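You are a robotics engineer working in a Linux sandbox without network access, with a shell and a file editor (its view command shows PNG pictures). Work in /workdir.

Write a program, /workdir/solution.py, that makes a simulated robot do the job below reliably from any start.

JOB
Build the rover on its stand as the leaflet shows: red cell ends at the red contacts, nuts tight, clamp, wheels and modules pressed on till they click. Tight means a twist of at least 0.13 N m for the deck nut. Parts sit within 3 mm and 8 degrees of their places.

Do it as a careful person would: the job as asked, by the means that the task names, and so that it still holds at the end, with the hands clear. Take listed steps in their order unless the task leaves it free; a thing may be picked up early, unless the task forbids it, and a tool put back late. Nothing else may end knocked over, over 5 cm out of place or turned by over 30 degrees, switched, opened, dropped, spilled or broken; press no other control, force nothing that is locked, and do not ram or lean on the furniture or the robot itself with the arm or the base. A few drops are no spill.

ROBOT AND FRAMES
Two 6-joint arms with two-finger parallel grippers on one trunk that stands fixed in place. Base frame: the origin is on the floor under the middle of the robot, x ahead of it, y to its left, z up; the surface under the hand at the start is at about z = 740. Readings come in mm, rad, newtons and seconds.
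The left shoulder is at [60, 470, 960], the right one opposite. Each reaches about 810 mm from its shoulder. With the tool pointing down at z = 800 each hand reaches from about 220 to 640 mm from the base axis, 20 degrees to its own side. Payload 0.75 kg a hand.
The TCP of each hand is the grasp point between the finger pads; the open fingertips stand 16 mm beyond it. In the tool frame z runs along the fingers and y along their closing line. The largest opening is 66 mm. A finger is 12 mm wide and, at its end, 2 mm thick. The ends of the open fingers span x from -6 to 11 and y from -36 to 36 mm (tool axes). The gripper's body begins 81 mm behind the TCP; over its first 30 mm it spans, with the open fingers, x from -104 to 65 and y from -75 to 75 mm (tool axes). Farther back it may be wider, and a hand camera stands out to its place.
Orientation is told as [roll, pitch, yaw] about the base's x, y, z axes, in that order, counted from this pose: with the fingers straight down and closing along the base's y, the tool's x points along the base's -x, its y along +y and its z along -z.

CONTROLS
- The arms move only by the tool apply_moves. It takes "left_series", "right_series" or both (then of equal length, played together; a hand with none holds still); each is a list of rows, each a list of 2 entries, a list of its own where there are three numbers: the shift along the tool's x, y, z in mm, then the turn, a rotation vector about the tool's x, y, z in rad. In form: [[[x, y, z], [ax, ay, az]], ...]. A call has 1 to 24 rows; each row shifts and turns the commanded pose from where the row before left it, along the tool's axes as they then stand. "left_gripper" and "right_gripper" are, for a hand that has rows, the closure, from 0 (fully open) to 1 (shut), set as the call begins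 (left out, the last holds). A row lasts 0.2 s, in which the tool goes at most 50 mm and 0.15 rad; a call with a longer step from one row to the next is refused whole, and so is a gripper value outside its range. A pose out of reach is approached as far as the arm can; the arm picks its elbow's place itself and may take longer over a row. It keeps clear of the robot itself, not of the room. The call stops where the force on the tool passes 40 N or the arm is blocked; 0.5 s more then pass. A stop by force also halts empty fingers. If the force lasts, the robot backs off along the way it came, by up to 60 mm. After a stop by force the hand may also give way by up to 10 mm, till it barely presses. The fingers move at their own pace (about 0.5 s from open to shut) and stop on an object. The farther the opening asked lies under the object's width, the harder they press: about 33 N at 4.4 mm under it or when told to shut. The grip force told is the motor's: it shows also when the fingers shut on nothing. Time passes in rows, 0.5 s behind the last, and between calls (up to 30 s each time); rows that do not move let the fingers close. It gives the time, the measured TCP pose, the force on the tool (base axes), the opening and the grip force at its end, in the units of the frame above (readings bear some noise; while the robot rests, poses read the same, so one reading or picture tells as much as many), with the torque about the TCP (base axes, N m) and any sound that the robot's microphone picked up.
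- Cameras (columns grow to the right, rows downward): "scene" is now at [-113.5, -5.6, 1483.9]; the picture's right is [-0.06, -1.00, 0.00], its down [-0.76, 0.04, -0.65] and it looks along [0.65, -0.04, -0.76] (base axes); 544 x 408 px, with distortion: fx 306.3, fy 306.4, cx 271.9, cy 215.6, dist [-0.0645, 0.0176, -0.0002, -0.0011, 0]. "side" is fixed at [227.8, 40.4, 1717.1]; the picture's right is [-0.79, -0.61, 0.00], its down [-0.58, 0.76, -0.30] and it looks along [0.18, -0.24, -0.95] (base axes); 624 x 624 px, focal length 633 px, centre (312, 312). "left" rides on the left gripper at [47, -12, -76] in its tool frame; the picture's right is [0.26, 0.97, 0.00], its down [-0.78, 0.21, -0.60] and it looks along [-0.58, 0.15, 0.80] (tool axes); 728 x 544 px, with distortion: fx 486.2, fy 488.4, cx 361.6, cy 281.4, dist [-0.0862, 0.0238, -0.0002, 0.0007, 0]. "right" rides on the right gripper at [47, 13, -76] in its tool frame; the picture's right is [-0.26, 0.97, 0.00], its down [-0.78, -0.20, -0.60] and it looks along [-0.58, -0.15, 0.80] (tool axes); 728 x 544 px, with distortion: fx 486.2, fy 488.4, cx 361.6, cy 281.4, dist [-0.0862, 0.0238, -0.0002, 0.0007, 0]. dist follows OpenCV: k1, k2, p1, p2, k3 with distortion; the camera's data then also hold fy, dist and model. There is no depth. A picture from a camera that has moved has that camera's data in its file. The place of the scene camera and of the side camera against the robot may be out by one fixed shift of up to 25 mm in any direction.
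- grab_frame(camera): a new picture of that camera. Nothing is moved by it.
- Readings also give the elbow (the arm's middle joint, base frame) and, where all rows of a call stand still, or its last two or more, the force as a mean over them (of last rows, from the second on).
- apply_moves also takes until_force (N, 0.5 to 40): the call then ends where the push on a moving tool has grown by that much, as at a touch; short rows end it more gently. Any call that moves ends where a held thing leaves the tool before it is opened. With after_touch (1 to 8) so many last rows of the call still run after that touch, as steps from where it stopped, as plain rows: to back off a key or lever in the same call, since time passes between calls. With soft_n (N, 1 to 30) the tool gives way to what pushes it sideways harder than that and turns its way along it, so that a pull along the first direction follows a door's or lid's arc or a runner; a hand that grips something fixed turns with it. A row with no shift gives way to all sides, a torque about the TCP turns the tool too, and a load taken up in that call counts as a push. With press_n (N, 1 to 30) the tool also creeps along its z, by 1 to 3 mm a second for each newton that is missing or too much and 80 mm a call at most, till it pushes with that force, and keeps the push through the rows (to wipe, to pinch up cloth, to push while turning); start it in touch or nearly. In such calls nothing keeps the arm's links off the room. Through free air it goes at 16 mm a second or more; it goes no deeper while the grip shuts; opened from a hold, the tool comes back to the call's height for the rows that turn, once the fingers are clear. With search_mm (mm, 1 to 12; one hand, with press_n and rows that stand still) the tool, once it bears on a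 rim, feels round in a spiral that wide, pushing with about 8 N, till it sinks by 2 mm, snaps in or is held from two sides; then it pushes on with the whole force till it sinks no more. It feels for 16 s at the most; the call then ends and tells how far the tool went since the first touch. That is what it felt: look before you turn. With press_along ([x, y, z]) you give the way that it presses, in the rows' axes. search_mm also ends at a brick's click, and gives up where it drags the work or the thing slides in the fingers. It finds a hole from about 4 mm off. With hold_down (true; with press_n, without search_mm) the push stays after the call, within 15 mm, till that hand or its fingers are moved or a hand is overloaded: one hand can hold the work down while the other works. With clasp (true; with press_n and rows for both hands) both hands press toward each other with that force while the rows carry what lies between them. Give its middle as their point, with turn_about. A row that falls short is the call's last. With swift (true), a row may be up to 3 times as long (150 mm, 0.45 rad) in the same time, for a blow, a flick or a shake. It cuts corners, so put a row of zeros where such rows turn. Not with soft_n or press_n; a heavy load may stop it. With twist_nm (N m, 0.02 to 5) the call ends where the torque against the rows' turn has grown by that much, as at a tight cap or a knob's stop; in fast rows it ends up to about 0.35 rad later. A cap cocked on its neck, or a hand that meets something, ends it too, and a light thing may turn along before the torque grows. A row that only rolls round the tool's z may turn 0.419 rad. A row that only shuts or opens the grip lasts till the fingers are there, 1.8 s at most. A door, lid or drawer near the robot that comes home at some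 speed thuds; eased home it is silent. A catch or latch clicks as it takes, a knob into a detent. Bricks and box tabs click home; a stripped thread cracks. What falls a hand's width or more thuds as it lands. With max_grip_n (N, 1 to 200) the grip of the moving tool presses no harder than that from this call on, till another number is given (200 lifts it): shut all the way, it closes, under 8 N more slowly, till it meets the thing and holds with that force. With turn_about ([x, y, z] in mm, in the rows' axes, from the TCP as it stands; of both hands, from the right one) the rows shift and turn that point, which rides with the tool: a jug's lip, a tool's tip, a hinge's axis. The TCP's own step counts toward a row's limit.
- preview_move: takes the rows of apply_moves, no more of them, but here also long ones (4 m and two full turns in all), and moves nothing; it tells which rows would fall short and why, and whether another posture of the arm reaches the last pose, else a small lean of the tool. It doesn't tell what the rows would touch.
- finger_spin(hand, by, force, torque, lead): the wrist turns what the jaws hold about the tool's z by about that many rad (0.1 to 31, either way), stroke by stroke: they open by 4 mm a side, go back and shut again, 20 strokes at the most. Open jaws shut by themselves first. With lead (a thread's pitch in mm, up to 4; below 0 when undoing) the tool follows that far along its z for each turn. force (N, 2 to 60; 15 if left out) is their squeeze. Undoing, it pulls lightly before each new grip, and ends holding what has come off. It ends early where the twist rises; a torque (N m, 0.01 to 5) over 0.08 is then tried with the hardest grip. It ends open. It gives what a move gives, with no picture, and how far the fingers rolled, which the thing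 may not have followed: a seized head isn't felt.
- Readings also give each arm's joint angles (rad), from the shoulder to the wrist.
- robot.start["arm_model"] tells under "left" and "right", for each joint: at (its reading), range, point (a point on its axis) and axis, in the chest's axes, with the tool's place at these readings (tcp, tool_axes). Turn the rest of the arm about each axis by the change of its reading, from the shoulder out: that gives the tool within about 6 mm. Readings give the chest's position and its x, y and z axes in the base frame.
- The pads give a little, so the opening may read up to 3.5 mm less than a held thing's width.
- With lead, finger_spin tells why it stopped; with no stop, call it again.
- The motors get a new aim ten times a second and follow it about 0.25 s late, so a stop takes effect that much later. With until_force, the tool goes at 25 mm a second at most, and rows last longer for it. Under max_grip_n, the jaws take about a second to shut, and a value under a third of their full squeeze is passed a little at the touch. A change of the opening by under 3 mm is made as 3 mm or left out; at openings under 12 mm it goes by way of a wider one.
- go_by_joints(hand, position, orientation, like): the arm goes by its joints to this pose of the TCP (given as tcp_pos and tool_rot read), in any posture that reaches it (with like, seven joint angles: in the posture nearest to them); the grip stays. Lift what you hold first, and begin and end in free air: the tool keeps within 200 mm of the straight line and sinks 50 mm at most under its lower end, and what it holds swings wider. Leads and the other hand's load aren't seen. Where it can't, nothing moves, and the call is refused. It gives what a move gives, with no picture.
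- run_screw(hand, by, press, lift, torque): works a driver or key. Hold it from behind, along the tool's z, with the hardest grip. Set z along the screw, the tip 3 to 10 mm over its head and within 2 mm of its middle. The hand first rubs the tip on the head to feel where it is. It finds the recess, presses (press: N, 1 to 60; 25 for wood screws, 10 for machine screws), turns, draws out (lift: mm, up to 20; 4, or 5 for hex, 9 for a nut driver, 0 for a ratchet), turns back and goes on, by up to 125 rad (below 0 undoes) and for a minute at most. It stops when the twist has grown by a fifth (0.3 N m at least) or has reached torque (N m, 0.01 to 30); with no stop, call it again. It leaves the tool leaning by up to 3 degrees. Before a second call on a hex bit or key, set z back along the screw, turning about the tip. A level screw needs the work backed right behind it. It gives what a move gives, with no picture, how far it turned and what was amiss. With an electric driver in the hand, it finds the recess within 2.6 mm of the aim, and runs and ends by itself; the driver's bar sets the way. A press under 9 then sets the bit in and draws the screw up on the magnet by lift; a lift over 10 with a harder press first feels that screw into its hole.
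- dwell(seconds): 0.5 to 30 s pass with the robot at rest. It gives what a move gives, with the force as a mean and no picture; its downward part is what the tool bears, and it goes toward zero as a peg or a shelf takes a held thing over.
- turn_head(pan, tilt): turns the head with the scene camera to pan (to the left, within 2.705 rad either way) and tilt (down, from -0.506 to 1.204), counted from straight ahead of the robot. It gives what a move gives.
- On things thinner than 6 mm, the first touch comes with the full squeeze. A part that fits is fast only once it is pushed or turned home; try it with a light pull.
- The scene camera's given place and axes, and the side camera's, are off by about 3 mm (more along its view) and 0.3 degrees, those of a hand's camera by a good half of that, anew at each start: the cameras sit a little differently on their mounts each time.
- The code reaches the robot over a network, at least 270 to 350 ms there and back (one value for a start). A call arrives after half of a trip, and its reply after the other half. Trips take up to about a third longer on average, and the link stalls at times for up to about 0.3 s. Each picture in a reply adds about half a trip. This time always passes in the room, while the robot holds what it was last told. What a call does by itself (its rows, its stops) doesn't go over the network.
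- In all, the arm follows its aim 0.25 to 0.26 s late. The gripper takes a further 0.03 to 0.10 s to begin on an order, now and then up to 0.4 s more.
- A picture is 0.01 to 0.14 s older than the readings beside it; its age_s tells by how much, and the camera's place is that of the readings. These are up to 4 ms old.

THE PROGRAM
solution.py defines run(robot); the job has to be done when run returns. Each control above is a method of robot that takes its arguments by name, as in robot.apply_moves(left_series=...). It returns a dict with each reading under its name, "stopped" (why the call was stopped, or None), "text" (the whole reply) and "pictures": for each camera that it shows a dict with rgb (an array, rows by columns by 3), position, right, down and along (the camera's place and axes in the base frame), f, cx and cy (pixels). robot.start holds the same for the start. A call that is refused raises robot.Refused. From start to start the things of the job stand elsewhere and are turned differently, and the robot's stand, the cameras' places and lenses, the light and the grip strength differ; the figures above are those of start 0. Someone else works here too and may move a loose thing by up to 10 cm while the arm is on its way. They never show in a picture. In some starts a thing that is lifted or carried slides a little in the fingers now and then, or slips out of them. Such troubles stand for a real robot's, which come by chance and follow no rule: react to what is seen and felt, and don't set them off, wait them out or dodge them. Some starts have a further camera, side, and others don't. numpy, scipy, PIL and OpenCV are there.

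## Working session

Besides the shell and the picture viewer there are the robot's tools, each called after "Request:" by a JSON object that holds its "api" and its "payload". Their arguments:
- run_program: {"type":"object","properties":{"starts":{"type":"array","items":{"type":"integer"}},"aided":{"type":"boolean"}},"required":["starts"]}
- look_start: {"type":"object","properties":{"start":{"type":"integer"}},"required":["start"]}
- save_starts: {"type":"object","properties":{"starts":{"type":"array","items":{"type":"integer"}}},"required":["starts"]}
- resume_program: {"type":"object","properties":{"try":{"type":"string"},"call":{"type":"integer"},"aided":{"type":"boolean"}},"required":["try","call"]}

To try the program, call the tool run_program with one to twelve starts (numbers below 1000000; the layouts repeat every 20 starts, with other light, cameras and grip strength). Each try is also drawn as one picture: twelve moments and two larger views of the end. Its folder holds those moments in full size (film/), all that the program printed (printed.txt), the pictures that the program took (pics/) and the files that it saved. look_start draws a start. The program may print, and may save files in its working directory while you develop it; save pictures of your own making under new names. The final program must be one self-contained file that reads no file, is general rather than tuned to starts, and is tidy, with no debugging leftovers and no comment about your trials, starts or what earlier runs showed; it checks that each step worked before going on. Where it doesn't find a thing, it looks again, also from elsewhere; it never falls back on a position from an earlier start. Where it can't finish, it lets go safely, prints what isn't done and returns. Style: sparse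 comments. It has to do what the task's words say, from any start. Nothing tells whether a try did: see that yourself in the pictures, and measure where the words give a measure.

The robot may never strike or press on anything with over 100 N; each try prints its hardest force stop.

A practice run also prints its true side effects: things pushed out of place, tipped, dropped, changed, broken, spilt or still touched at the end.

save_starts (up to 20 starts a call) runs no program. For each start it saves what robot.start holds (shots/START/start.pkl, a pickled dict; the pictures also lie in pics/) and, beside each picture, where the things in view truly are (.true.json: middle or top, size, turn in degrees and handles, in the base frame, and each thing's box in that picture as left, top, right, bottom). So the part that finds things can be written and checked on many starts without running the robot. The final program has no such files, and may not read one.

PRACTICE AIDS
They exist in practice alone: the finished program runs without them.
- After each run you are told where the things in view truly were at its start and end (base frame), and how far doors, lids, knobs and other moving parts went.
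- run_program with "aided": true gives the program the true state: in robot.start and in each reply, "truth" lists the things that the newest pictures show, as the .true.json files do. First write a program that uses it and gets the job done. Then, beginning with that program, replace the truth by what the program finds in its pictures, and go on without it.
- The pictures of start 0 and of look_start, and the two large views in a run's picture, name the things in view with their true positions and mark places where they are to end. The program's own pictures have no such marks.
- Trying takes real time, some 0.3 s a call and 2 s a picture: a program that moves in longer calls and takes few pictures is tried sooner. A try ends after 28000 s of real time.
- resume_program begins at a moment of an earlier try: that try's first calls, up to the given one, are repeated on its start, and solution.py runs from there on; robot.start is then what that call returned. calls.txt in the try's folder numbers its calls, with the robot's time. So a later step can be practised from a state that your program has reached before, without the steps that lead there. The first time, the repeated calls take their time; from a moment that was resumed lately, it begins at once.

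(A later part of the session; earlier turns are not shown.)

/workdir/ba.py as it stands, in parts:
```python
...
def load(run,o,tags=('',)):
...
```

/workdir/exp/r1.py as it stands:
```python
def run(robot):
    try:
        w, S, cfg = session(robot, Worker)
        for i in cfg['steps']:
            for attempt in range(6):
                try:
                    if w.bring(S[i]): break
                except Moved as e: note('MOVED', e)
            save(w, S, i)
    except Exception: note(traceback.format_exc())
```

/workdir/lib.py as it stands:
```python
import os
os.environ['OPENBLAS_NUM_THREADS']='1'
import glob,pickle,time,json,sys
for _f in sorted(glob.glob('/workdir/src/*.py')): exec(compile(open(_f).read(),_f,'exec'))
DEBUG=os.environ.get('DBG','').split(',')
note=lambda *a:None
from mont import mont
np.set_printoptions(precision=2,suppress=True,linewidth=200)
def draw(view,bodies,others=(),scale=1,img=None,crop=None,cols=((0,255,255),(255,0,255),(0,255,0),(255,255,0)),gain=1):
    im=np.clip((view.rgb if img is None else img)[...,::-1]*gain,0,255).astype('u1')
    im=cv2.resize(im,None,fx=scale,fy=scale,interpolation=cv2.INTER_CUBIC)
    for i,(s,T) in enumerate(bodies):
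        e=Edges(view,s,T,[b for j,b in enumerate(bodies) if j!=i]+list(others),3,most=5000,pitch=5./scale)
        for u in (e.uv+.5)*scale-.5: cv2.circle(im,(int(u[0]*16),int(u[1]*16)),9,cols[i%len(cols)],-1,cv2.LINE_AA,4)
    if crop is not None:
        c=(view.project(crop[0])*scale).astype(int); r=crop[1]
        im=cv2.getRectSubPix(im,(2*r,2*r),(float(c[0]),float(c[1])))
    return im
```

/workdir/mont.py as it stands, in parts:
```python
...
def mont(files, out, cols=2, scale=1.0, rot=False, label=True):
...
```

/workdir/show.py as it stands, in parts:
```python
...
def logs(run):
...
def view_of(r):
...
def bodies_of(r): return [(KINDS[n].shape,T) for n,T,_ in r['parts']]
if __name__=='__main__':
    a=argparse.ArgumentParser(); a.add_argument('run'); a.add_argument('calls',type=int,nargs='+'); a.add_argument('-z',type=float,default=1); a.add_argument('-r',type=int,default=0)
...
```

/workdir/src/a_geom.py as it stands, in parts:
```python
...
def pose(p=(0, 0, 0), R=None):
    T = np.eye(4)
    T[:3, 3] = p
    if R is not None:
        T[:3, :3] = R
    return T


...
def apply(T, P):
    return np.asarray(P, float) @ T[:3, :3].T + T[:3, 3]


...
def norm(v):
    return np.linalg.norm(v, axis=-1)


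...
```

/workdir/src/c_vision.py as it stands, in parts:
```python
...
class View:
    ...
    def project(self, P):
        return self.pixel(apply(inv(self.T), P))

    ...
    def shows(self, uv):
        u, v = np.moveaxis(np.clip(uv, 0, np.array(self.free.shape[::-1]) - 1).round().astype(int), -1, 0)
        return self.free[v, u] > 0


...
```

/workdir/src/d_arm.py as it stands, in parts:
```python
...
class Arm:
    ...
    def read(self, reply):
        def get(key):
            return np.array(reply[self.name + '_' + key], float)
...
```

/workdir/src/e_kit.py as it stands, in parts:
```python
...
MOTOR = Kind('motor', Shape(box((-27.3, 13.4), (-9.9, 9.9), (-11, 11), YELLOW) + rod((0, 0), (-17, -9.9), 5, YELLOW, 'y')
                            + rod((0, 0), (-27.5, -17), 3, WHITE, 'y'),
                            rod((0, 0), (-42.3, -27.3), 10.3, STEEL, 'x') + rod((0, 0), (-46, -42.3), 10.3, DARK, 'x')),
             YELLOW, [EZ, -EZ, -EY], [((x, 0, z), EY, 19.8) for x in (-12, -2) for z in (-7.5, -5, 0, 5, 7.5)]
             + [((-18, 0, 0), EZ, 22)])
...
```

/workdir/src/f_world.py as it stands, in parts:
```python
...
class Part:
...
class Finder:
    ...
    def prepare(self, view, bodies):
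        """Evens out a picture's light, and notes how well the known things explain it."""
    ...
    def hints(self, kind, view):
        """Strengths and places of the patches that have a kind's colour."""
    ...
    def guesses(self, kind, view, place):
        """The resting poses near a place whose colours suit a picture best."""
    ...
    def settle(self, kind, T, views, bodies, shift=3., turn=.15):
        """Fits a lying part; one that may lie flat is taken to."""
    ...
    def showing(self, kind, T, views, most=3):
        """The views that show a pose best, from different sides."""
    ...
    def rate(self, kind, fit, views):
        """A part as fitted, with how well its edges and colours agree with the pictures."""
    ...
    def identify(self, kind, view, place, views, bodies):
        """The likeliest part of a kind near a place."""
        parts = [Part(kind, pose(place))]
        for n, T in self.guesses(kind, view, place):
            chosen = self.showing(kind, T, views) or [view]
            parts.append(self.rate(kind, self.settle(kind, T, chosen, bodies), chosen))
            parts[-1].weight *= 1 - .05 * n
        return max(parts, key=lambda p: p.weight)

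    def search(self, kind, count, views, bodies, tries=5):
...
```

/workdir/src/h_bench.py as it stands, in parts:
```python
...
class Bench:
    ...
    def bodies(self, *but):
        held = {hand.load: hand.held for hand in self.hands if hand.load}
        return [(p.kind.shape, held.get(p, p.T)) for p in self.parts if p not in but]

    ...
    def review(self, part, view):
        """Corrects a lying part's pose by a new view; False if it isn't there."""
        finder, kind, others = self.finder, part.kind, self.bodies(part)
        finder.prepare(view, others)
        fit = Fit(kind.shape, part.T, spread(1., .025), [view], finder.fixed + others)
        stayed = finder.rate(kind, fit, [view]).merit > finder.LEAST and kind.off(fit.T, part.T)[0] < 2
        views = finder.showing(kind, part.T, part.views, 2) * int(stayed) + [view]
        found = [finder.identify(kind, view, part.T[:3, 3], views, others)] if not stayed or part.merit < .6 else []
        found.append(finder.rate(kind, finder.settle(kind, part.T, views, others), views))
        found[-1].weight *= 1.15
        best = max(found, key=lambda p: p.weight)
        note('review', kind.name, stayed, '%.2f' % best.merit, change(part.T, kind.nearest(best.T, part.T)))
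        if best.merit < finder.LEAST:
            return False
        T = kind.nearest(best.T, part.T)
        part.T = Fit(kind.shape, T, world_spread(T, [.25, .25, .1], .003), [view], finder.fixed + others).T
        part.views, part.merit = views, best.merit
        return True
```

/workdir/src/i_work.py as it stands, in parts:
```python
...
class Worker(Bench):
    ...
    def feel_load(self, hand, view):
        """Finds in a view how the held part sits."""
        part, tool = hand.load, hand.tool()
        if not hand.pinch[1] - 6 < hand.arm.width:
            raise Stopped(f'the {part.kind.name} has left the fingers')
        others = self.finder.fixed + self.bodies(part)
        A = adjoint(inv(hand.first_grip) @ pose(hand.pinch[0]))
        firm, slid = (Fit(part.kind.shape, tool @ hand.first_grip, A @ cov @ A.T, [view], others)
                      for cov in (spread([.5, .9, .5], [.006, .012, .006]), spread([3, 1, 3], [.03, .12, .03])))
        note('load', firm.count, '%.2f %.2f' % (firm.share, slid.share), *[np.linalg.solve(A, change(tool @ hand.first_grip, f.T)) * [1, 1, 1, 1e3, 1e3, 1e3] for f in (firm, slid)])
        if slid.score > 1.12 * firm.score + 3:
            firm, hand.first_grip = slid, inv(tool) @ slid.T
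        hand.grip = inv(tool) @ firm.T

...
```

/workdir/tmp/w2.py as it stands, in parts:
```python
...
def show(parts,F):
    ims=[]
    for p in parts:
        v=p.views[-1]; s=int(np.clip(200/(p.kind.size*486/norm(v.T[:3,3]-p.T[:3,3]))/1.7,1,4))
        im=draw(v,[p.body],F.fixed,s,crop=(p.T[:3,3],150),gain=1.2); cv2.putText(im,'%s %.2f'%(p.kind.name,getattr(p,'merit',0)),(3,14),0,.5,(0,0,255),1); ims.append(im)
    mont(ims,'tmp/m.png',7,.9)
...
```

View /workdir/tmp/m.png

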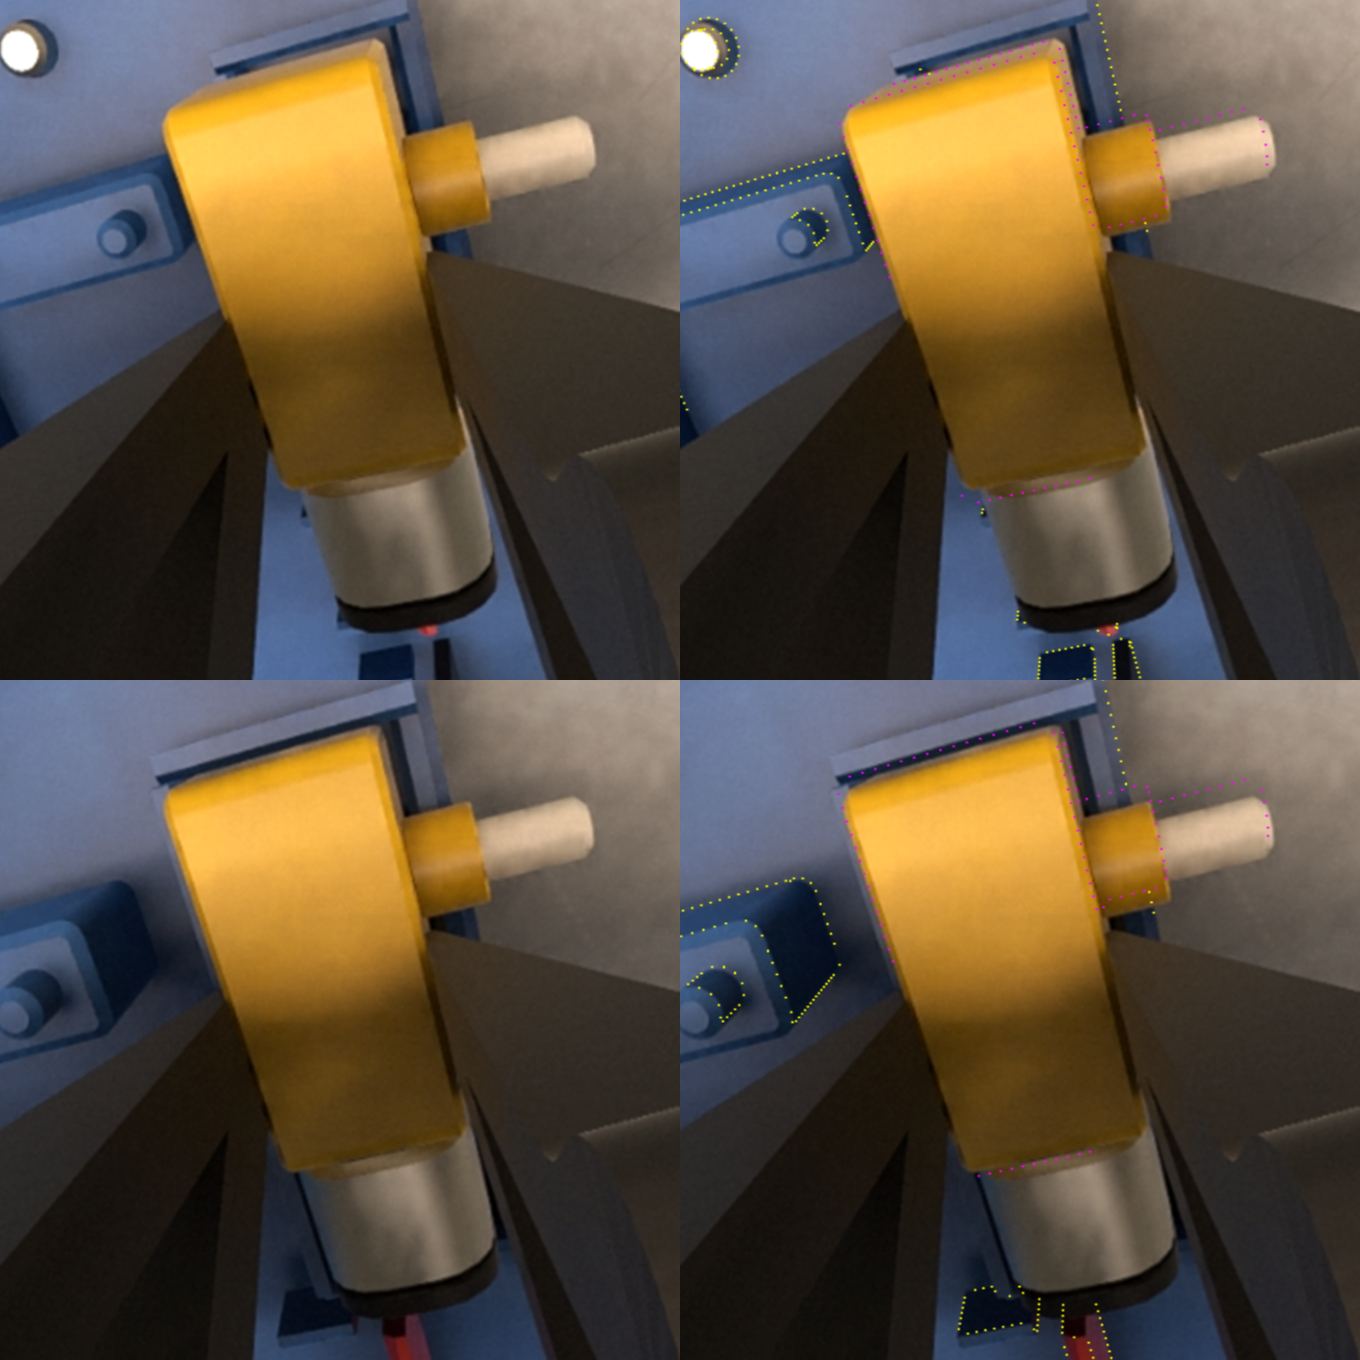

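```bash
cd /workdir && cat ba.py parts.py | head -150
```

```text
from lib import *
GREY,GREEN,BLUE,RED,BLACK=(150,152,156),(70,115,90),(55,95,165),(190,45,45),(28,28,30)
WHITE,GOLD,STEEL=(205,205,200),(200,165,70),(160,160,155)
def finger_mask(view,C,w):
    for s in (-1,1):
        for pts in ([(x,y,19.5) for x in (-3,7.5) for y in (0,2)]+[(x,y,-45) for x in (-17,19.5) for y in (3,32)],
                    [(x,y,z) for x,z in ((18,-31),(41.5,-64),(-20,-62),(-15,-31)) for y in (3,40)]):
            P=np.array(pts,float); P[:,1]=s*(P[:,1]+w/2)
            P=(P[:,None,None]+(P[None,:,None]-P[:,None,None])*np.linspace(0,1,12)[:,None]).reshape(-1,3)
            uv=view.pixel(apply(inv(C),P))
            hull=cv2.convexHull(np.clip(uv,-9000,9000).astype(np.int32))
            cv2.fillConvexPoly(view.free,hull,0); cv2.polylines(view.free,[hull],True,0,26)
def load(run,o,tags=('',)):
    V=[]
    for l in pickle.load(open(f'runs/{run}/log.pkl','rb')):
        if l['kind']!='pic' or l['tag'] not in tags: continue
        r,h=l['r'],l['h']; v=View(l['pic']); v.rgb=None; v.raw=l['pic']['rgb']
        v.tool=pose(r[h+'_tcp_pos'],Rotation.from_euler('xyz',r[h+'_tool_rot']).as_matrix()@DOWN)
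        v.read=v.T.copy(); v.h=h; v.r=r; v.run=run; v.o=np.array(o,float)
        finger_mask(v,inv(v.tool)@v.T,r[h+'_gripper_width'])
        v.T=shifted(v.T,-v.o); V.append(v)
    return V
class lit:
    def __init__(s,*v): s.v=v
    def __enter__(s):
        for v in s.v: v.rgb=cv2.GaussianBlur(v.raw.astype(np.float32),(0,0),.7)
    def __exit__(s,*a):
        for v in s.v: v.rgb=None
TABLE=Shape(box((-203,500),(-600,600),(-30,-8),GREEN)); TABLE=(TABLE,np.eye(4))
def locate(v,shape,shift,turn,others=(),**kw):
    A=adjoint(v.T@pose([0,0,130]))
    f=Fit(shape,np.eye(4),A@spread(shift,turn)@A.T,[v],[TABLE]+list(others),**kw)
    return inv(f.T)@v.T,f
OUT=dict(clamp=(87,114,-218.5,-109),snd=(75,111,-329.5,-293.5),spc=(-2.5,66,-267,-201),rng=(2.5,35,-335.5,-280),nut=(-112.5,-30.5,-277.5,-194.5),
 mr=(-50,22.5,-172,-121),wr=(-114,-62,-162,-122.5),ml=(-50,22.5,121,172),wl=(-114,-62,122.5,162),cell=(48.5,122.5,111,188.5),ctl=(-119,-82.5,256,320),drv=(-118.5,-81.5,192.5,231.5))
def mat0():
    s=plate((-134,134),(-348,348),(-8,0),8,GREY)+outline((-130,130),(-344,344),GOLD)
    for a in OUT.values(): s+=outline(a[:2],a[2:],WHITE)
    return s

class P(dict):
    __getattr__=dict.__getitem__
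def arrays(solids): return [np.array(c) for c in list(zip(*solids))[1:4]]
def sens(fn,p,names):
    c0,a0,h0=arrays(fn(P(p))); out=[]
    for n in names:
        q=P(p); q[n]+=1e-3; c,a,h=arrays(fn(q)); out.append(((c-c0)*1e3,(a*h[:,None]-a0*h0[:,None])*1e3))
    return np.array([o[0] for o in out]),np.array([o[1] for o in out])
def adjust(fn,p,V,inst=None,fixed=(),sched=((8,3),(6,2),(5,1.5),(4,1),(4,.8)),others=lambda v:[TABLE],cams=True,poses=True,pcov=None,damp=1.,verbose=True):
    """inst: {key:(T,[views])}; None -> the body is at identity in all views"""
    inst=inst or {0:[np.eye(4),V]}
    if cams: poses=False
    names=[n for n in p if n not in fixed]; m=len(names)
    for reach,width in sched:
        S=Shape(fn(P(p))); dc,dA=sens(fn,p,names) if m else (np.zeros((0,len(S.kind),3)),np.zeros((0,len(S.kind),3,3)))
        groups=[(k,[v]) for k in inst for v in inst[k][1]] if cams else [(k,inst[k][1]) for k in inst]
        data=[]
        for k,vs in groups:
            Js,Ks,O,M=[],[],[],[]
            for v in vs:
                with lit(v): e=Edges(v,S,inst[k][0],others(v),reach,most=2500,pitch=3)
                u=np.einsum('nji,nj->ni',S.axes[e.owner],e.points-S.centre[e.owner])/np.maximum(S.half[e.owner],1e-6)
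                dP=dc[:,e.owner]+np.einsum('mnij,nj->mni',dA[:,e.owner],u)
                Js.append(e.J); Ks.append(np.einsum('mni,ni->nm',dP,e.J[:,:3])); O.append(e.offset); M.append(e.merit)
            data.append([np.vstack(x) for x in (Js,Ks,O,M)]+[np.zeros(6)])
        dp=np.zeros(m); pc=np.diag([1,1,1,3e3,3e3,3e3]) if pcov is None else np.linalg.inv(pcov)
        if not(cams or poses): pc=np.eye(6)*1e15
        for it in range(5):
            H=np.eye(m)*damp*20; g=np.zeros(m); keep=[]; tot=[];res=[]
            for J,K,O,M,d in data:
                miss=O-(J@d+K@dp)[:,None]; like=M/(1+(miss/width)**2/2)**2; b=like.argmax(1)[:,None]
                w=np.take_along_axis(like,b,1)[:,0]; y=np.take_along_axis(O,b,1)[:,0]; tot.append(w); res.append(np.take_along_axis(miss,b,1)[w>.3,0])
                A=np.linalg.inv(J.T@(J*w[:,None])+pc); B=K.T@(J*w[:,None]); a=J.T@(w*y)
                H+=K.T@(K*w[:,None])-B@A@B.T; g+=K.T@(w*y)-B@A@a; keep.append((A,B,a))
            dp=np.linalg.solve(H,g) if m else dp
            for D,(A,B,a) in zip(data,keep): D[4]=A@(a-B.T@dp)
        for n,x in zip(names,dp): p[n]+=x
        for (k,vs),D,w in zip(groups,data,tot):
            if cams: vs[0].T=inst[k][0]@inv(step(D[4]))@inv(inst[k][0])@vs[0].T; vs[0].share=w.mean()
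            else: inst[k][0]=inst[k][0]@step(D[4])
        if verbose: print('share %.3f rms %.2f'%(np.concatenate(tot).mean(),np.concatenate(res).std()),end='; ')
    if verbose:
        sd=np.sqrt(np.diag(np.linalg.inv(H))) if m else []
        print('\n'+', '.join(f"{n}={p[n]:.2f}"+('?' if s>.06 else '') for n,s in zip(names,sd)))
    return p
def views(runs=('005_start3','005_start9'),src='sfm'):
    V=[]
    for run in runs:
        W=load(run,{'005_start3':(410,60,748),'005_start9':(410,-140,748),'005_start11':(410,10,748)}[run])
        for v,t in zip(W,pickle.load(open(f'tmp/{src}_{run}.pkl','rb'))[0]): v.T=t
        V+=W
    return V
def saveviews(V,dst='ba'):
    for run in set(v.run for v in V): pickle.dump(([v.T for v in V if v.run==run],),open(f'tmp/{dst}_{run}.pkl','wb'))
def near(V,Pt,n=6,half=60,size=420,margin=20):
    """the n most diverse close views of a point"""
    Pt=np.array(Pt,float); c=[]
    for v in V:
        X=apply(inv(v.T),Pt); ring=Pt+margin*np.array([[0,0,0],[1,0,0],[-1,0,0],[0,1,0],[0,-1,0]])
        if X[2]>50 and v.shows(v.project(ring)).all(): c.append((norm(X),v))
    c.sort(key=lambda a:a[0]); out=[]
    for lim in (.5,.3,.15,0):
        for d,v in c:
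            if len(out)<n and v not in out and all(angle(v.T[:3,3]-Pt,u.T[:3,3]-Pt)>lim for u in out): out.append(v)
    return out
def zoom(v,Pt,half=45,size=440,bodies=(),others=(),gam=.75,axes=False):
    Pt=np.array(Pt,float); s=size/(2*half*v.focal[0]/apply(inv(v.T),Pt)[2]); c=v.project(Pt)
    M=np.array([[s,0,size/2-s*c[0]],[0,s,size/2-s*c[1]]])
    im=cv2.warpAffine((255*(v.raw[...,::-1]/255.)**gam).astype('u1'),M,(size,size),flags=cv2.INTER_CUBIC)
    dot=lambda u:tuple((16*(M@[*u,1])).astype(int))
    with lit(v):
        for i,(sh,T) in enumerate(bodies):
            for u in Edges(v,sh,T,[b for j,b in enumerate(bodies) if j!=i]+list(others)+[TABLE],3,most=5000,pitch=2).uv: cv2.circle(im,dot(u),8,((0,255,255),(255,0,255),(0,255,0))[i%3],-1,cv2.LINE_AA,4)
    for a,col in zip(np.eye(3),((0,0,255),(0,255,0),(255,0,0))):
        d=(v.project(Pt+a*10)-c)*s; cv2.line(im,(50,50),tuple((50+d).astype(int)),col,2)
    return im
from models import *
YELLOW,ORANGE,BRASS,PURPLE,BOARD,NAVY,TYRE,CREAM=(215,175,45),(220,140,45),(160,125,55),(90,50,150),(70,135,95),(25,35,70),(48,46,46),(205,200,190)
SLATE=(50,90,135)
def frame(x,y,z,t,c): return box((x[0]-t,x[0]),(y[0]-t,y[1]+t),z,c)+box((x[1],x[1]+t),(y[0]-t,y[1]+t),z,c)+box(x,(y[0]-t,y[0]),z,c)+box(x,(y[1],y[1]+t),z,c)
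def disc(at,z,r,c,axis='z'): return rod(at,(z-.03,z+.03),r,c,axis)
def pm(c,h): return (c-h,c+h)
M={}
M['motor']=(lambda p:box((p.x0,p.x1),pm(0,p.hy),pm(0,p.hz),YELLOW)+rod((0,0),(p.c0,p.x0),p.cr,STEEL,'x')+rod((0,0),(p.e0,p.c0),p.cr,TYRE,'x')+rod((0,p.az),(p.b,-p.hy),p.br,YELLOW,'y')+rod((0,p.az),(p.a,p.b),p.ar,WHITE,'y'),
  dict(x0=-26,x1=15,hy=9.3,hz=11,c0=-41,cr=9.5,e0=-44,b=-17,br=4.7,a=-28,ar=2.7,az=0))
M['wheel']=(lambda p:rod((0,0),pm(0,p.h),p.r,TYRE,'y')+disc((0,0),p.h,p.ri,GREY,'y')+disc((0,0),-p.h,p.ro,GREY,'y')+disc((0,0),p.h+.05,p.rh,TYRE,'y')+disc((0,0),-p.h-.05,p.rc,(190,100,65),'y'),dict(h=8,r=25.3,ri=20,ro=20,rh=3.5,rc=7))
M['cell']=(lambda p:rod((0,0),(-p.h,p.s),p.r,ORANGE,'y')+rod((0,0),(p.s,p.h),p.r,RED,'y')+disc((0,0),p.h,p.a,STEEL,'y')+disc((0,0),-p.h,p.b,STEEL,'y'),dict(h=32.5,s=21.5,r=9,a=4.3,b=7))
M['clamp']=(lambda p:plate(pm(0,p.x),pm(0,p.y),pm(0,p.z),p.r,CREAM)+sum([disc((0,s*p.hy),t*p.z,p.hr,TYRE) for s in (-1,1) for t in (-1,1)],[]),dict(x=7,y=49,z=5,r=3,hy=12,hr=3))
M['spacer']=(lambda p:rod((0,0),pm(0,p.h),p.r,BRASS)+disc((0,0),p.h,p.i,BLACK)+disc((0,0),-p.h,p.i,BLACK),dict(h=17,r=6.5,i=3.3))
M['nut']=(lambda p:rod((0,0),pm(0,p.h),p.r,TYRE)+disc((0,0),p.h,p.i,(70,50,20))+disc((0,0),-p.h,p.i,(70,50,20)),dict(h=6.3,r=10.8,i=3))
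def deck(p):
    s=plate(pm(0,p.x),pm(0,p.y),(-p.t,0),p.r,BOARD)+rod((p.cx,p.cy),(0,p.ch),p.cr,NAVY)+disc((p.cx,p.cy),p.ch,p.cw,WHITE)+rod((p.sx,p.sy),(0,p.sh),p.sr,TYRE)+disc((p.sx,p.sy),p.sh,p.si,BOARD)
    for g in (-1,1): s+=disc((p.h1x,g*p.h1y),0,p.hr,TYRE)+disc((p.h0x,g*p.h0y),0,p.hr,TYRE)
    for k in 'abcde': s+=frame(pm(p[k+'x'],p[k+'w']),pm(p[k+'y'],p[k+'l']),(0,p[k+'h']),p.wall,TYRE)
    return s+box(pm(p.ix,3.6),pm(p.iy,3.6),(0,1),(85,85,85))
M['deck']=(deck,dict(x=83,y=55,t=2,r=8,cx=0,cy=0,ch=22,cr=8,cw=7.4,sx=-9,sy=-35,sh=5,sr=10,si=7.5,h1x=73,h1y=34,h0x=-73,h0y=44,hr=3,wall=1.6,ix=44,iy=-41,
  ax=54,ay=0,aw=2.7,al=19.5,ah=4.5,bx=31,by=0,bw=2.7,bl=24,bh=4.5,cx_=0,dx=-21,dy=32,dw=2.7,dl=14,dh=4.5,ex=-63,ey=0,ew=4.5,el=10.5,eh=4.5))
d=M['deck'][1]; d.pop('cx_')
def deck(p):
    s=plate(pm(0,p.x),pm(0,p.y),(-p.t,0),p.r,BOARD)+rod((p.kx,p.ky),(0,p.kh),p.kr,NAVY)+disc((p.kx,p.ky),p.kh,p.kw,WHITE)+rod((p.sx,p.sy),(0,p.sh),p.sr,TYRE)+disc((p.sx,p.sy),p.sh,p.si,BOARD)
    for g in (-1,1): s+=disc((p.h1x,g*p.h1y),0,p.hr,TYRE)+disc((p.h0x,g*p.h0y),0,p.hr,TYRE)
    for k in 'abcde': s+=frame(pm(p[k+'x'],p[k+'w']),pm(p[k+'y'],p[k+'l']),(0,p[k+'h']),p.wall,TYRE)
    return s+box(pm(p.ix,3.6),pm(p.iy,3.6),(0,1),(85,85,85))
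for a in ('x','y','h','r','w'): d['k'+a]=d.pop('c'+a)
d.update(cx=0,cy=32,cw=2.7,cl=10,ch=4.5); M['deck']=(deck,d)
M['controller']=(lambda p:plate(pm(0,p.x),pm(0,p.y),(-p.t,0),1.5,PURPLE)+box(pm(-p.rx,p.rw),pm(p.ry,p.l0),(p.z0,-p.t),TYRE)+box(pm(p.rx,p.rw),pm(p.ry,p.l1),(p.z0,-p.t),TYRE)
  +box(pm(0,p.ux),(p.u0,p.u1),(0,p.uz),STEEL)+box(pm(0,p.sx),(p.s0,p.s1),(0,p.sz),STEEL)+box(pm(p.qx,p.q),pm(p.qy,p.q),(0,1),(75,75,75),PI/4),
  dict(x=13.5,y=26,t=1.6,rx=11.5,rw=2,ry=0,l0=24,l1=19,z0=-12,ux=4,u0=18,u1=26,uz=3,sx=6,s0=-24,s1=-13.5,sz=2,qx=0,qy=2,q=4.2))
M['driver']=(lambda p:plate(pm(0,p.x),pm(0,p.y),(-p.t,0),1.5,RED)+box(pm(-p.rx,p.rw),pm(p.ry,p.l0),(p.z0,-p.t),TYRE)+box(pm(p.rx,p.rw),pm(p.ry,p.l1),(p.z0,-p.t),TYRE)
  +box(pm(0,p.hx),(p.h0,p.h1),(0,p.hz),TYRE)+rod((p.cx,p.cy),(0,p.cz),p.cr,WHITE),dict(x=13,y=14.5,t=1.6,rx=10.5,rw=2,ry=0,l0=13.5,l1=9.5,z0=-12,hx=6.3,h0=-2,h1=10,hz=8,cx=0,cy=-9,cz=7,cr=3))
```

```bash
cd /workdir && cat > tmp/a1.py <<'EOF'
from show import *
L=logs('016'); r=L[66] if 66 in L else None
last=L[103]
ms=[T for n,T,_ in last['parts'] if n=='motor']; print(ms[1])
ims=[]
for c,r in L.items():
    v=view_of(r); uv=v.project(ms[1][:3,3])
    if c<67 and v.shows(uv[None])[0] and norm(v.T[:3,3]-ms[1][:3,3])<330: ims.append(draw(v,[(MOTOR.shape,ms[1])],scale=2,img=v.raw,crop=(ms[1][:3,3],180)))
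mont(ims[:8],'tmp/m.png',4,1)
EOF
./py tmp/a1.py
```

```text
[[  1.    -0.     0.     0.95]
 [  0.     1.    -0.   140.17]
 [ -0.     0.     1.    10.99]
 [  0.     0.     0.     1.  ]]
```

View /workdir/tmp/m.png

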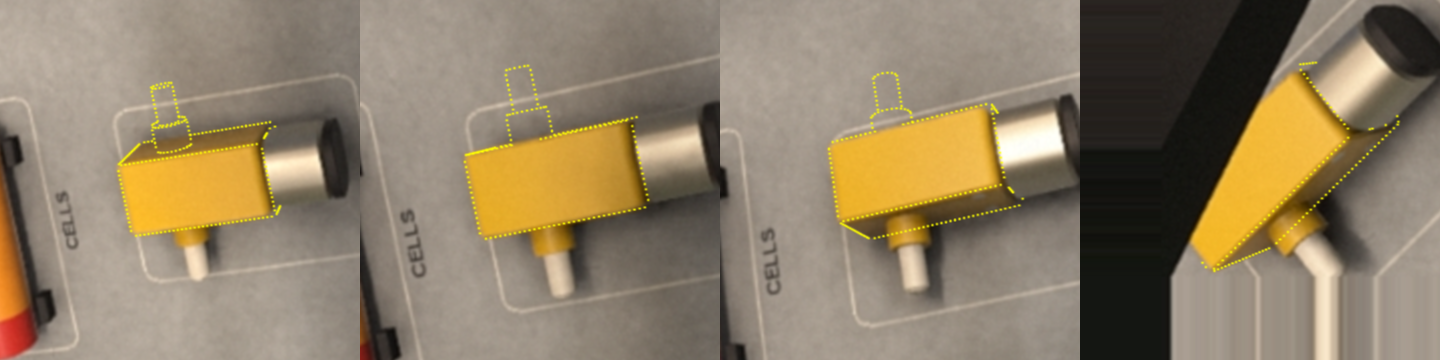

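```bash
cd /workdir && cat >> show.py <<'EOF'
def state(run,tag):
    import lib
    g=lib.__dict__
    if '_U' not in g:
        keep=g['note']; exec(open('/workdir/exp/dev.py').read(),g); g['note']=lambda *a:print(*a) if g.get('LOUD') else None
    u=g['_U'](open(glob.glob('/workdir/runs/%s*'%run)[0]+'/state_%s.pkl'%tag,'rb')); u.robot=None
    return u.load()
EOF
python3 - <<'EOF'
import re
s=open('/workdir/show.py').read()
i=s.index("if __name__"); j=s.index("def state")
open('/workdir/show.py','w').write(s[:i]+s[j:]+s[i:j])
EOF
cat > tmp/a2.py <<'EOF'
from show import *
w,S,n=state('016','s')
p=[p for p in w.parts if p.kind is MOTOR][1]
V=p.views; F=w.finder; B=w.bodies(p)
for v in V: F.prepare(v,B)
for v in V:
  for s,place in F.hints(MOTOR,v):
    if norm(place-p.T[:3,3])<40:
        print('hint',s,place)
        for n,T in F.guesses(MOTOR,v,place):
            f=F.settle(MOTOR,T,V,B); q=F.rate(MOTOR,f,V)
            print(n,T[:3,3],T[:2,0],'->',f.T[:3,3],f.T[2,:3],'%.2f %.2f %.0f'%(f.share,q.merit,q.weight))
EOF
./py tmp/a2.py
```

```text
hint 1.4542851 [ -4.99 140.88  18.  ]
1 [  1.05 139.42  11.  ] [ 1. -0.] -> [  0.96 140.14  10.98] [-0. -0. -1.] 0.66 0.99 1133
0 [  1.05 139.42  11.  ] [1. 0.] -> [  0.95 140.17  10.99] [-0.  0.  1.] 0.49 0.74 581
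2 [  1.41 141.37   9.9 ] [1. 0.] -> [  1.68 141.29   9.9 ] [-0. -1.  0.] 0.35 0.52 276
0 [-10.26 141.31  11.  ] [-1.  0.] -> [-10.98 140.16  10.99] [-0. -0.  1.] 0.44 0.55 335
0 [  1.05 146.96  11.  ] [0.87 0.5 ] -> [  0.03 146.13  11.  ] [ 0. -0.  1.] 0.18 0.24 64
1 [-10.26 143.19  11.  ] [-0.97  0.26] -> [-11.19 140.17  11.  ] [ 0.  0. -1.] 0.43 0.54 318
```

```bash
cd /workdir && python3 - <<'EOF'
def sub(f,a,b):
    s=open(f).read(); assert s.count(a)==1,(f,a,s.count(a)); open(f,'w').write(s.replace(a,b))
sub('src/f_world.py','''        parts = [Part(kind, pose(place))]
        for n, T in self.guesses(kind, view, place):
            chosen = self.showing(kind, T, views) or [view]
            parts.append(self.rate(kind, self.settle(kind, T, chosen, bodies), chosen))
            parts[-1].weight *= 1 - .05 * n
        return max(parts, key=lambda p: p.weight)
''','''        best, used = Part(kind, pose(place)), []
        while view not in used and len(used) < 2:
            used.append(view)
            for n, T in self.guesses(kind, view, place):
                chosen = self.showing(kind, T, views) or [view]
                part = self.rate(kind, self.settle(kind, T, chosen, bodies), chosen)
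                part.weight *= 1 - .05 * n
                best = max(best, part, key=lambda p: p.weight)
            if best.merit > self.LEAST:
                place = apply(best.T, (kind.shape.hull.min(0) + kind.shape.hull.max(0)) / 2)
                view = ([v for v in best.views if v not in used] or [view])[-1]
        return best
''')
sub('src/i_work.py','if slid.score > 1.12 * firm.score + 3:','if slid.score > 1.3 * firm.score + 3 and slid.share > .55:')
sub('src/h_bench.py',"found = [finder.identify(kind, view, part.T[:3, 3], views, others)] if not stayed or part.merit < .6 else []","found = [finder.identify(kind, view, part.T[:3, 3], views, others)]")
EOF
cat > sub.py <<'EOF'
def sub(f,a,b):
    f='/workdir/'+f; s=open(f).read(); assert s.count(a)==1,(f,a,s.count(a)); open(f,'w').write(s.replace(a,b))
def swap(f,start,end,new):
    f='/workdir/'+f; s=open(f).read(); i=s.index(start); j=s.index(end,i+1) if end else len(s); open(f,'w').write(s[:i]+new+s[j:])
EOF
echo '{"steps":[0,1,2,3,4,5,6]}' > exp/cfg.json; python3 build.py exp/dev.py exp/r1.py
```

```text
(no output)
```

Request:
{"api": "run_program", "payload": {"starts": [9,31], "aided": true}}

```text
start 9: the program ran to its end; ended at 198 s after 104 calls; force stops 0; side effects: none; picture: runs/017_start9/film.png
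truly, at the start (base frame, mm): gear motor middle [396.0, 9.0, 759.0], turned 167.0 degrees; rover cell middle [476.0, 10.0, 757.0], turned 13.0 degrees; gear motor middle [396.0, -289.0, 759.0], turned 13.0 degrees; rover cell middle [516.0, 10.0, 757.0], turned -167.0 degrees; deck spacer middle [535.0, -352.0, 765.0], turned -50.0 degrees; deck spacer middle [421.0, -536.0, 757.0], turned 98.0 degrees; deck spacer middle [497.0, -356.0, 765.0], turned -162.0 degrees; deck spacer middle [398.0, -500.0, 757.0], turned -52.0 degrees; rover deck middle [433.0, 135.0, 772.0], turned -90.0 degrees; rover wheel middle [322.0, 2.0, 774.0], turned 69.0 degrees; rover wheel middle [322.0, -282.0, 774.0], turned 114.0 degrees; motor clamp middle [516.0, -281.0, 753.0], turned -49.0 degrees; deck nut middle [338.0, -389.0, 754.0], turned 6.0 degrees; deck nut middle [393.0, -408.0, 754.0], turned -38.0 degrees; deck nut middle [277.0, -333.0, 754.0], turned 11.0 degrees; deck nut middle [290.0, -409.0, 754.0], turned 85.0 degrees
truly, at the end (base frame, mm): gear motor middle [396.0, 9.0, 759.0], turned 167.0 degrees; rover cell middle [476.0, 10.0, 757.0], turned 13.0 degrees; gear motor middle [440.0, -188.0, 783.0], turned 15.0 degrees; rover cell middle [516.0, 10.0, 757.0], turned -167.0 degrees; deck spacer middle [535.0, -352.0, 765.0], turned -50.0 degrees; deck spacer middle [421.0, -536.0, 757.0], turned 98.0 degrees; deck spacer middle [497.0, -356.0, 765.0], turned -162.0 degrees; deck spacer middle [398.0, -500.0, 757.0], turned -52.0 degrees; rover deck middle [433.0, 135.0, 772.0], turned -90.0 degrees; rover wheel middle [322.0, 2.0, 774.0], turned 68.0 degrees; rover wheel middle [322.0, -282.0, 774.0], turned 117.0 degrees; motor clamp middle [516.0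, -281.0, 753.0], turned -49.0 degrees; deck nut middle [338.0, -389.0, 754.0], turned 6.0 degrees; deck nut middle [393.0, -408.0, 754.0], turned -38.0 degrees; deck nut middle [277.0, -333.0, 754.0], turned 11.0 degrees; deck nut middle [290.0, -409.0, 754.0], turned 85.0 degrees

start 31: the program ran to its end; ended at 434 s after 247 calls; force stops 0; side effects: none; picture: runs/017_start31/film.png
truly, at the start (base frame, mm): gear motor middle [396.0, 159.0, 759.0], turned 167.0 degrees; rover cell middle [476.0, 160.0, 757.0], turned 8.0 degrees; gear motor middle [396.0, -139.0, 759.0], turned 13.0 degrees; rover cell middle [516.0, 160.0, 757.0], turned -172.0 degrees; deck spacer middle [499.0, -204.0, 765.0], turned -108.0 degrees; deck spacer middle [461.0, -399.0, 757.0], turned 30.0 degrees; deck spacer middle [516.0, -265.0, 765.0], turned -38.0 degrees; deck spacer middle [434.0, -254.0, 765.0], turned -9.0 degrees; rover deck middle [433.0, 285.0, 772.0], turned -90.0 degrees; rover wheel middle [322.0, 152.0, 774.0], turned 69.0 degrees; rover wheel middle [322.0, -132.0, 774.0], turned 113.0 degrees; motor clamp middle [494.0, -131.0, 753.0], turned 127.0 degrees; deck nut middle [362.0, -200.0, 754.0], turned -90.0 degrees; deck nut middle [313.0, -379.0, 746.0], turned 177.0 degrees; deck nut middle [280.0, -203.0, 754.0], turned 119.0 degrees; deck nut middle [295.0, -310.0, 754.0], turned -5.0 degrees
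truly, at the end (base frame, mm): gear motor middle [440.0, 58.0, 783.0], turned 171.0 degrees; rover cell middle [475.0, 160.0, 757.0], turned 0.0 degrees; gear motor middle [440.0, -39.0, 783.0], turned 12.0 degrees; rover cell middle [516.0, 160.0, 757.0], turned -174.0 degrees; deck spacer middle [499.0, -204.0, 765.0], turned -108.0 degrees; deck spacer middle [461.0, -399.0, 757.0], turned 30.0 degrees; deck spacer middle [516.0, -265.0, 765.0], turned -38.0 degrees; deck spacer middle [434.0, -254.0, 765.0], turned -9.0 degrees; rover deck middle [433.0, 285.0, 772.0], turned -90.0 degrees; rover wheel middle [459.0, 85.0, 774.0], turned 90.0 degrees; rover wheel middle [461.0, -66.0, 774.0], turned -122.0 degrees; motor clamp middle [455.0, 10.0, 799.0], turned -90.0 degrees; deck nut middle [362.0, -200.0, 754.0], turned -90.0 degrees; deck nut middle [313.0, -379.0, 746.0], turned 177.0 degrees; deck nut middle [280.0, -203.0, 754.0], turned 119.0 degrees; deck nut middle [295.0, -310.0, 754.0], turned -5.0 degrees
```

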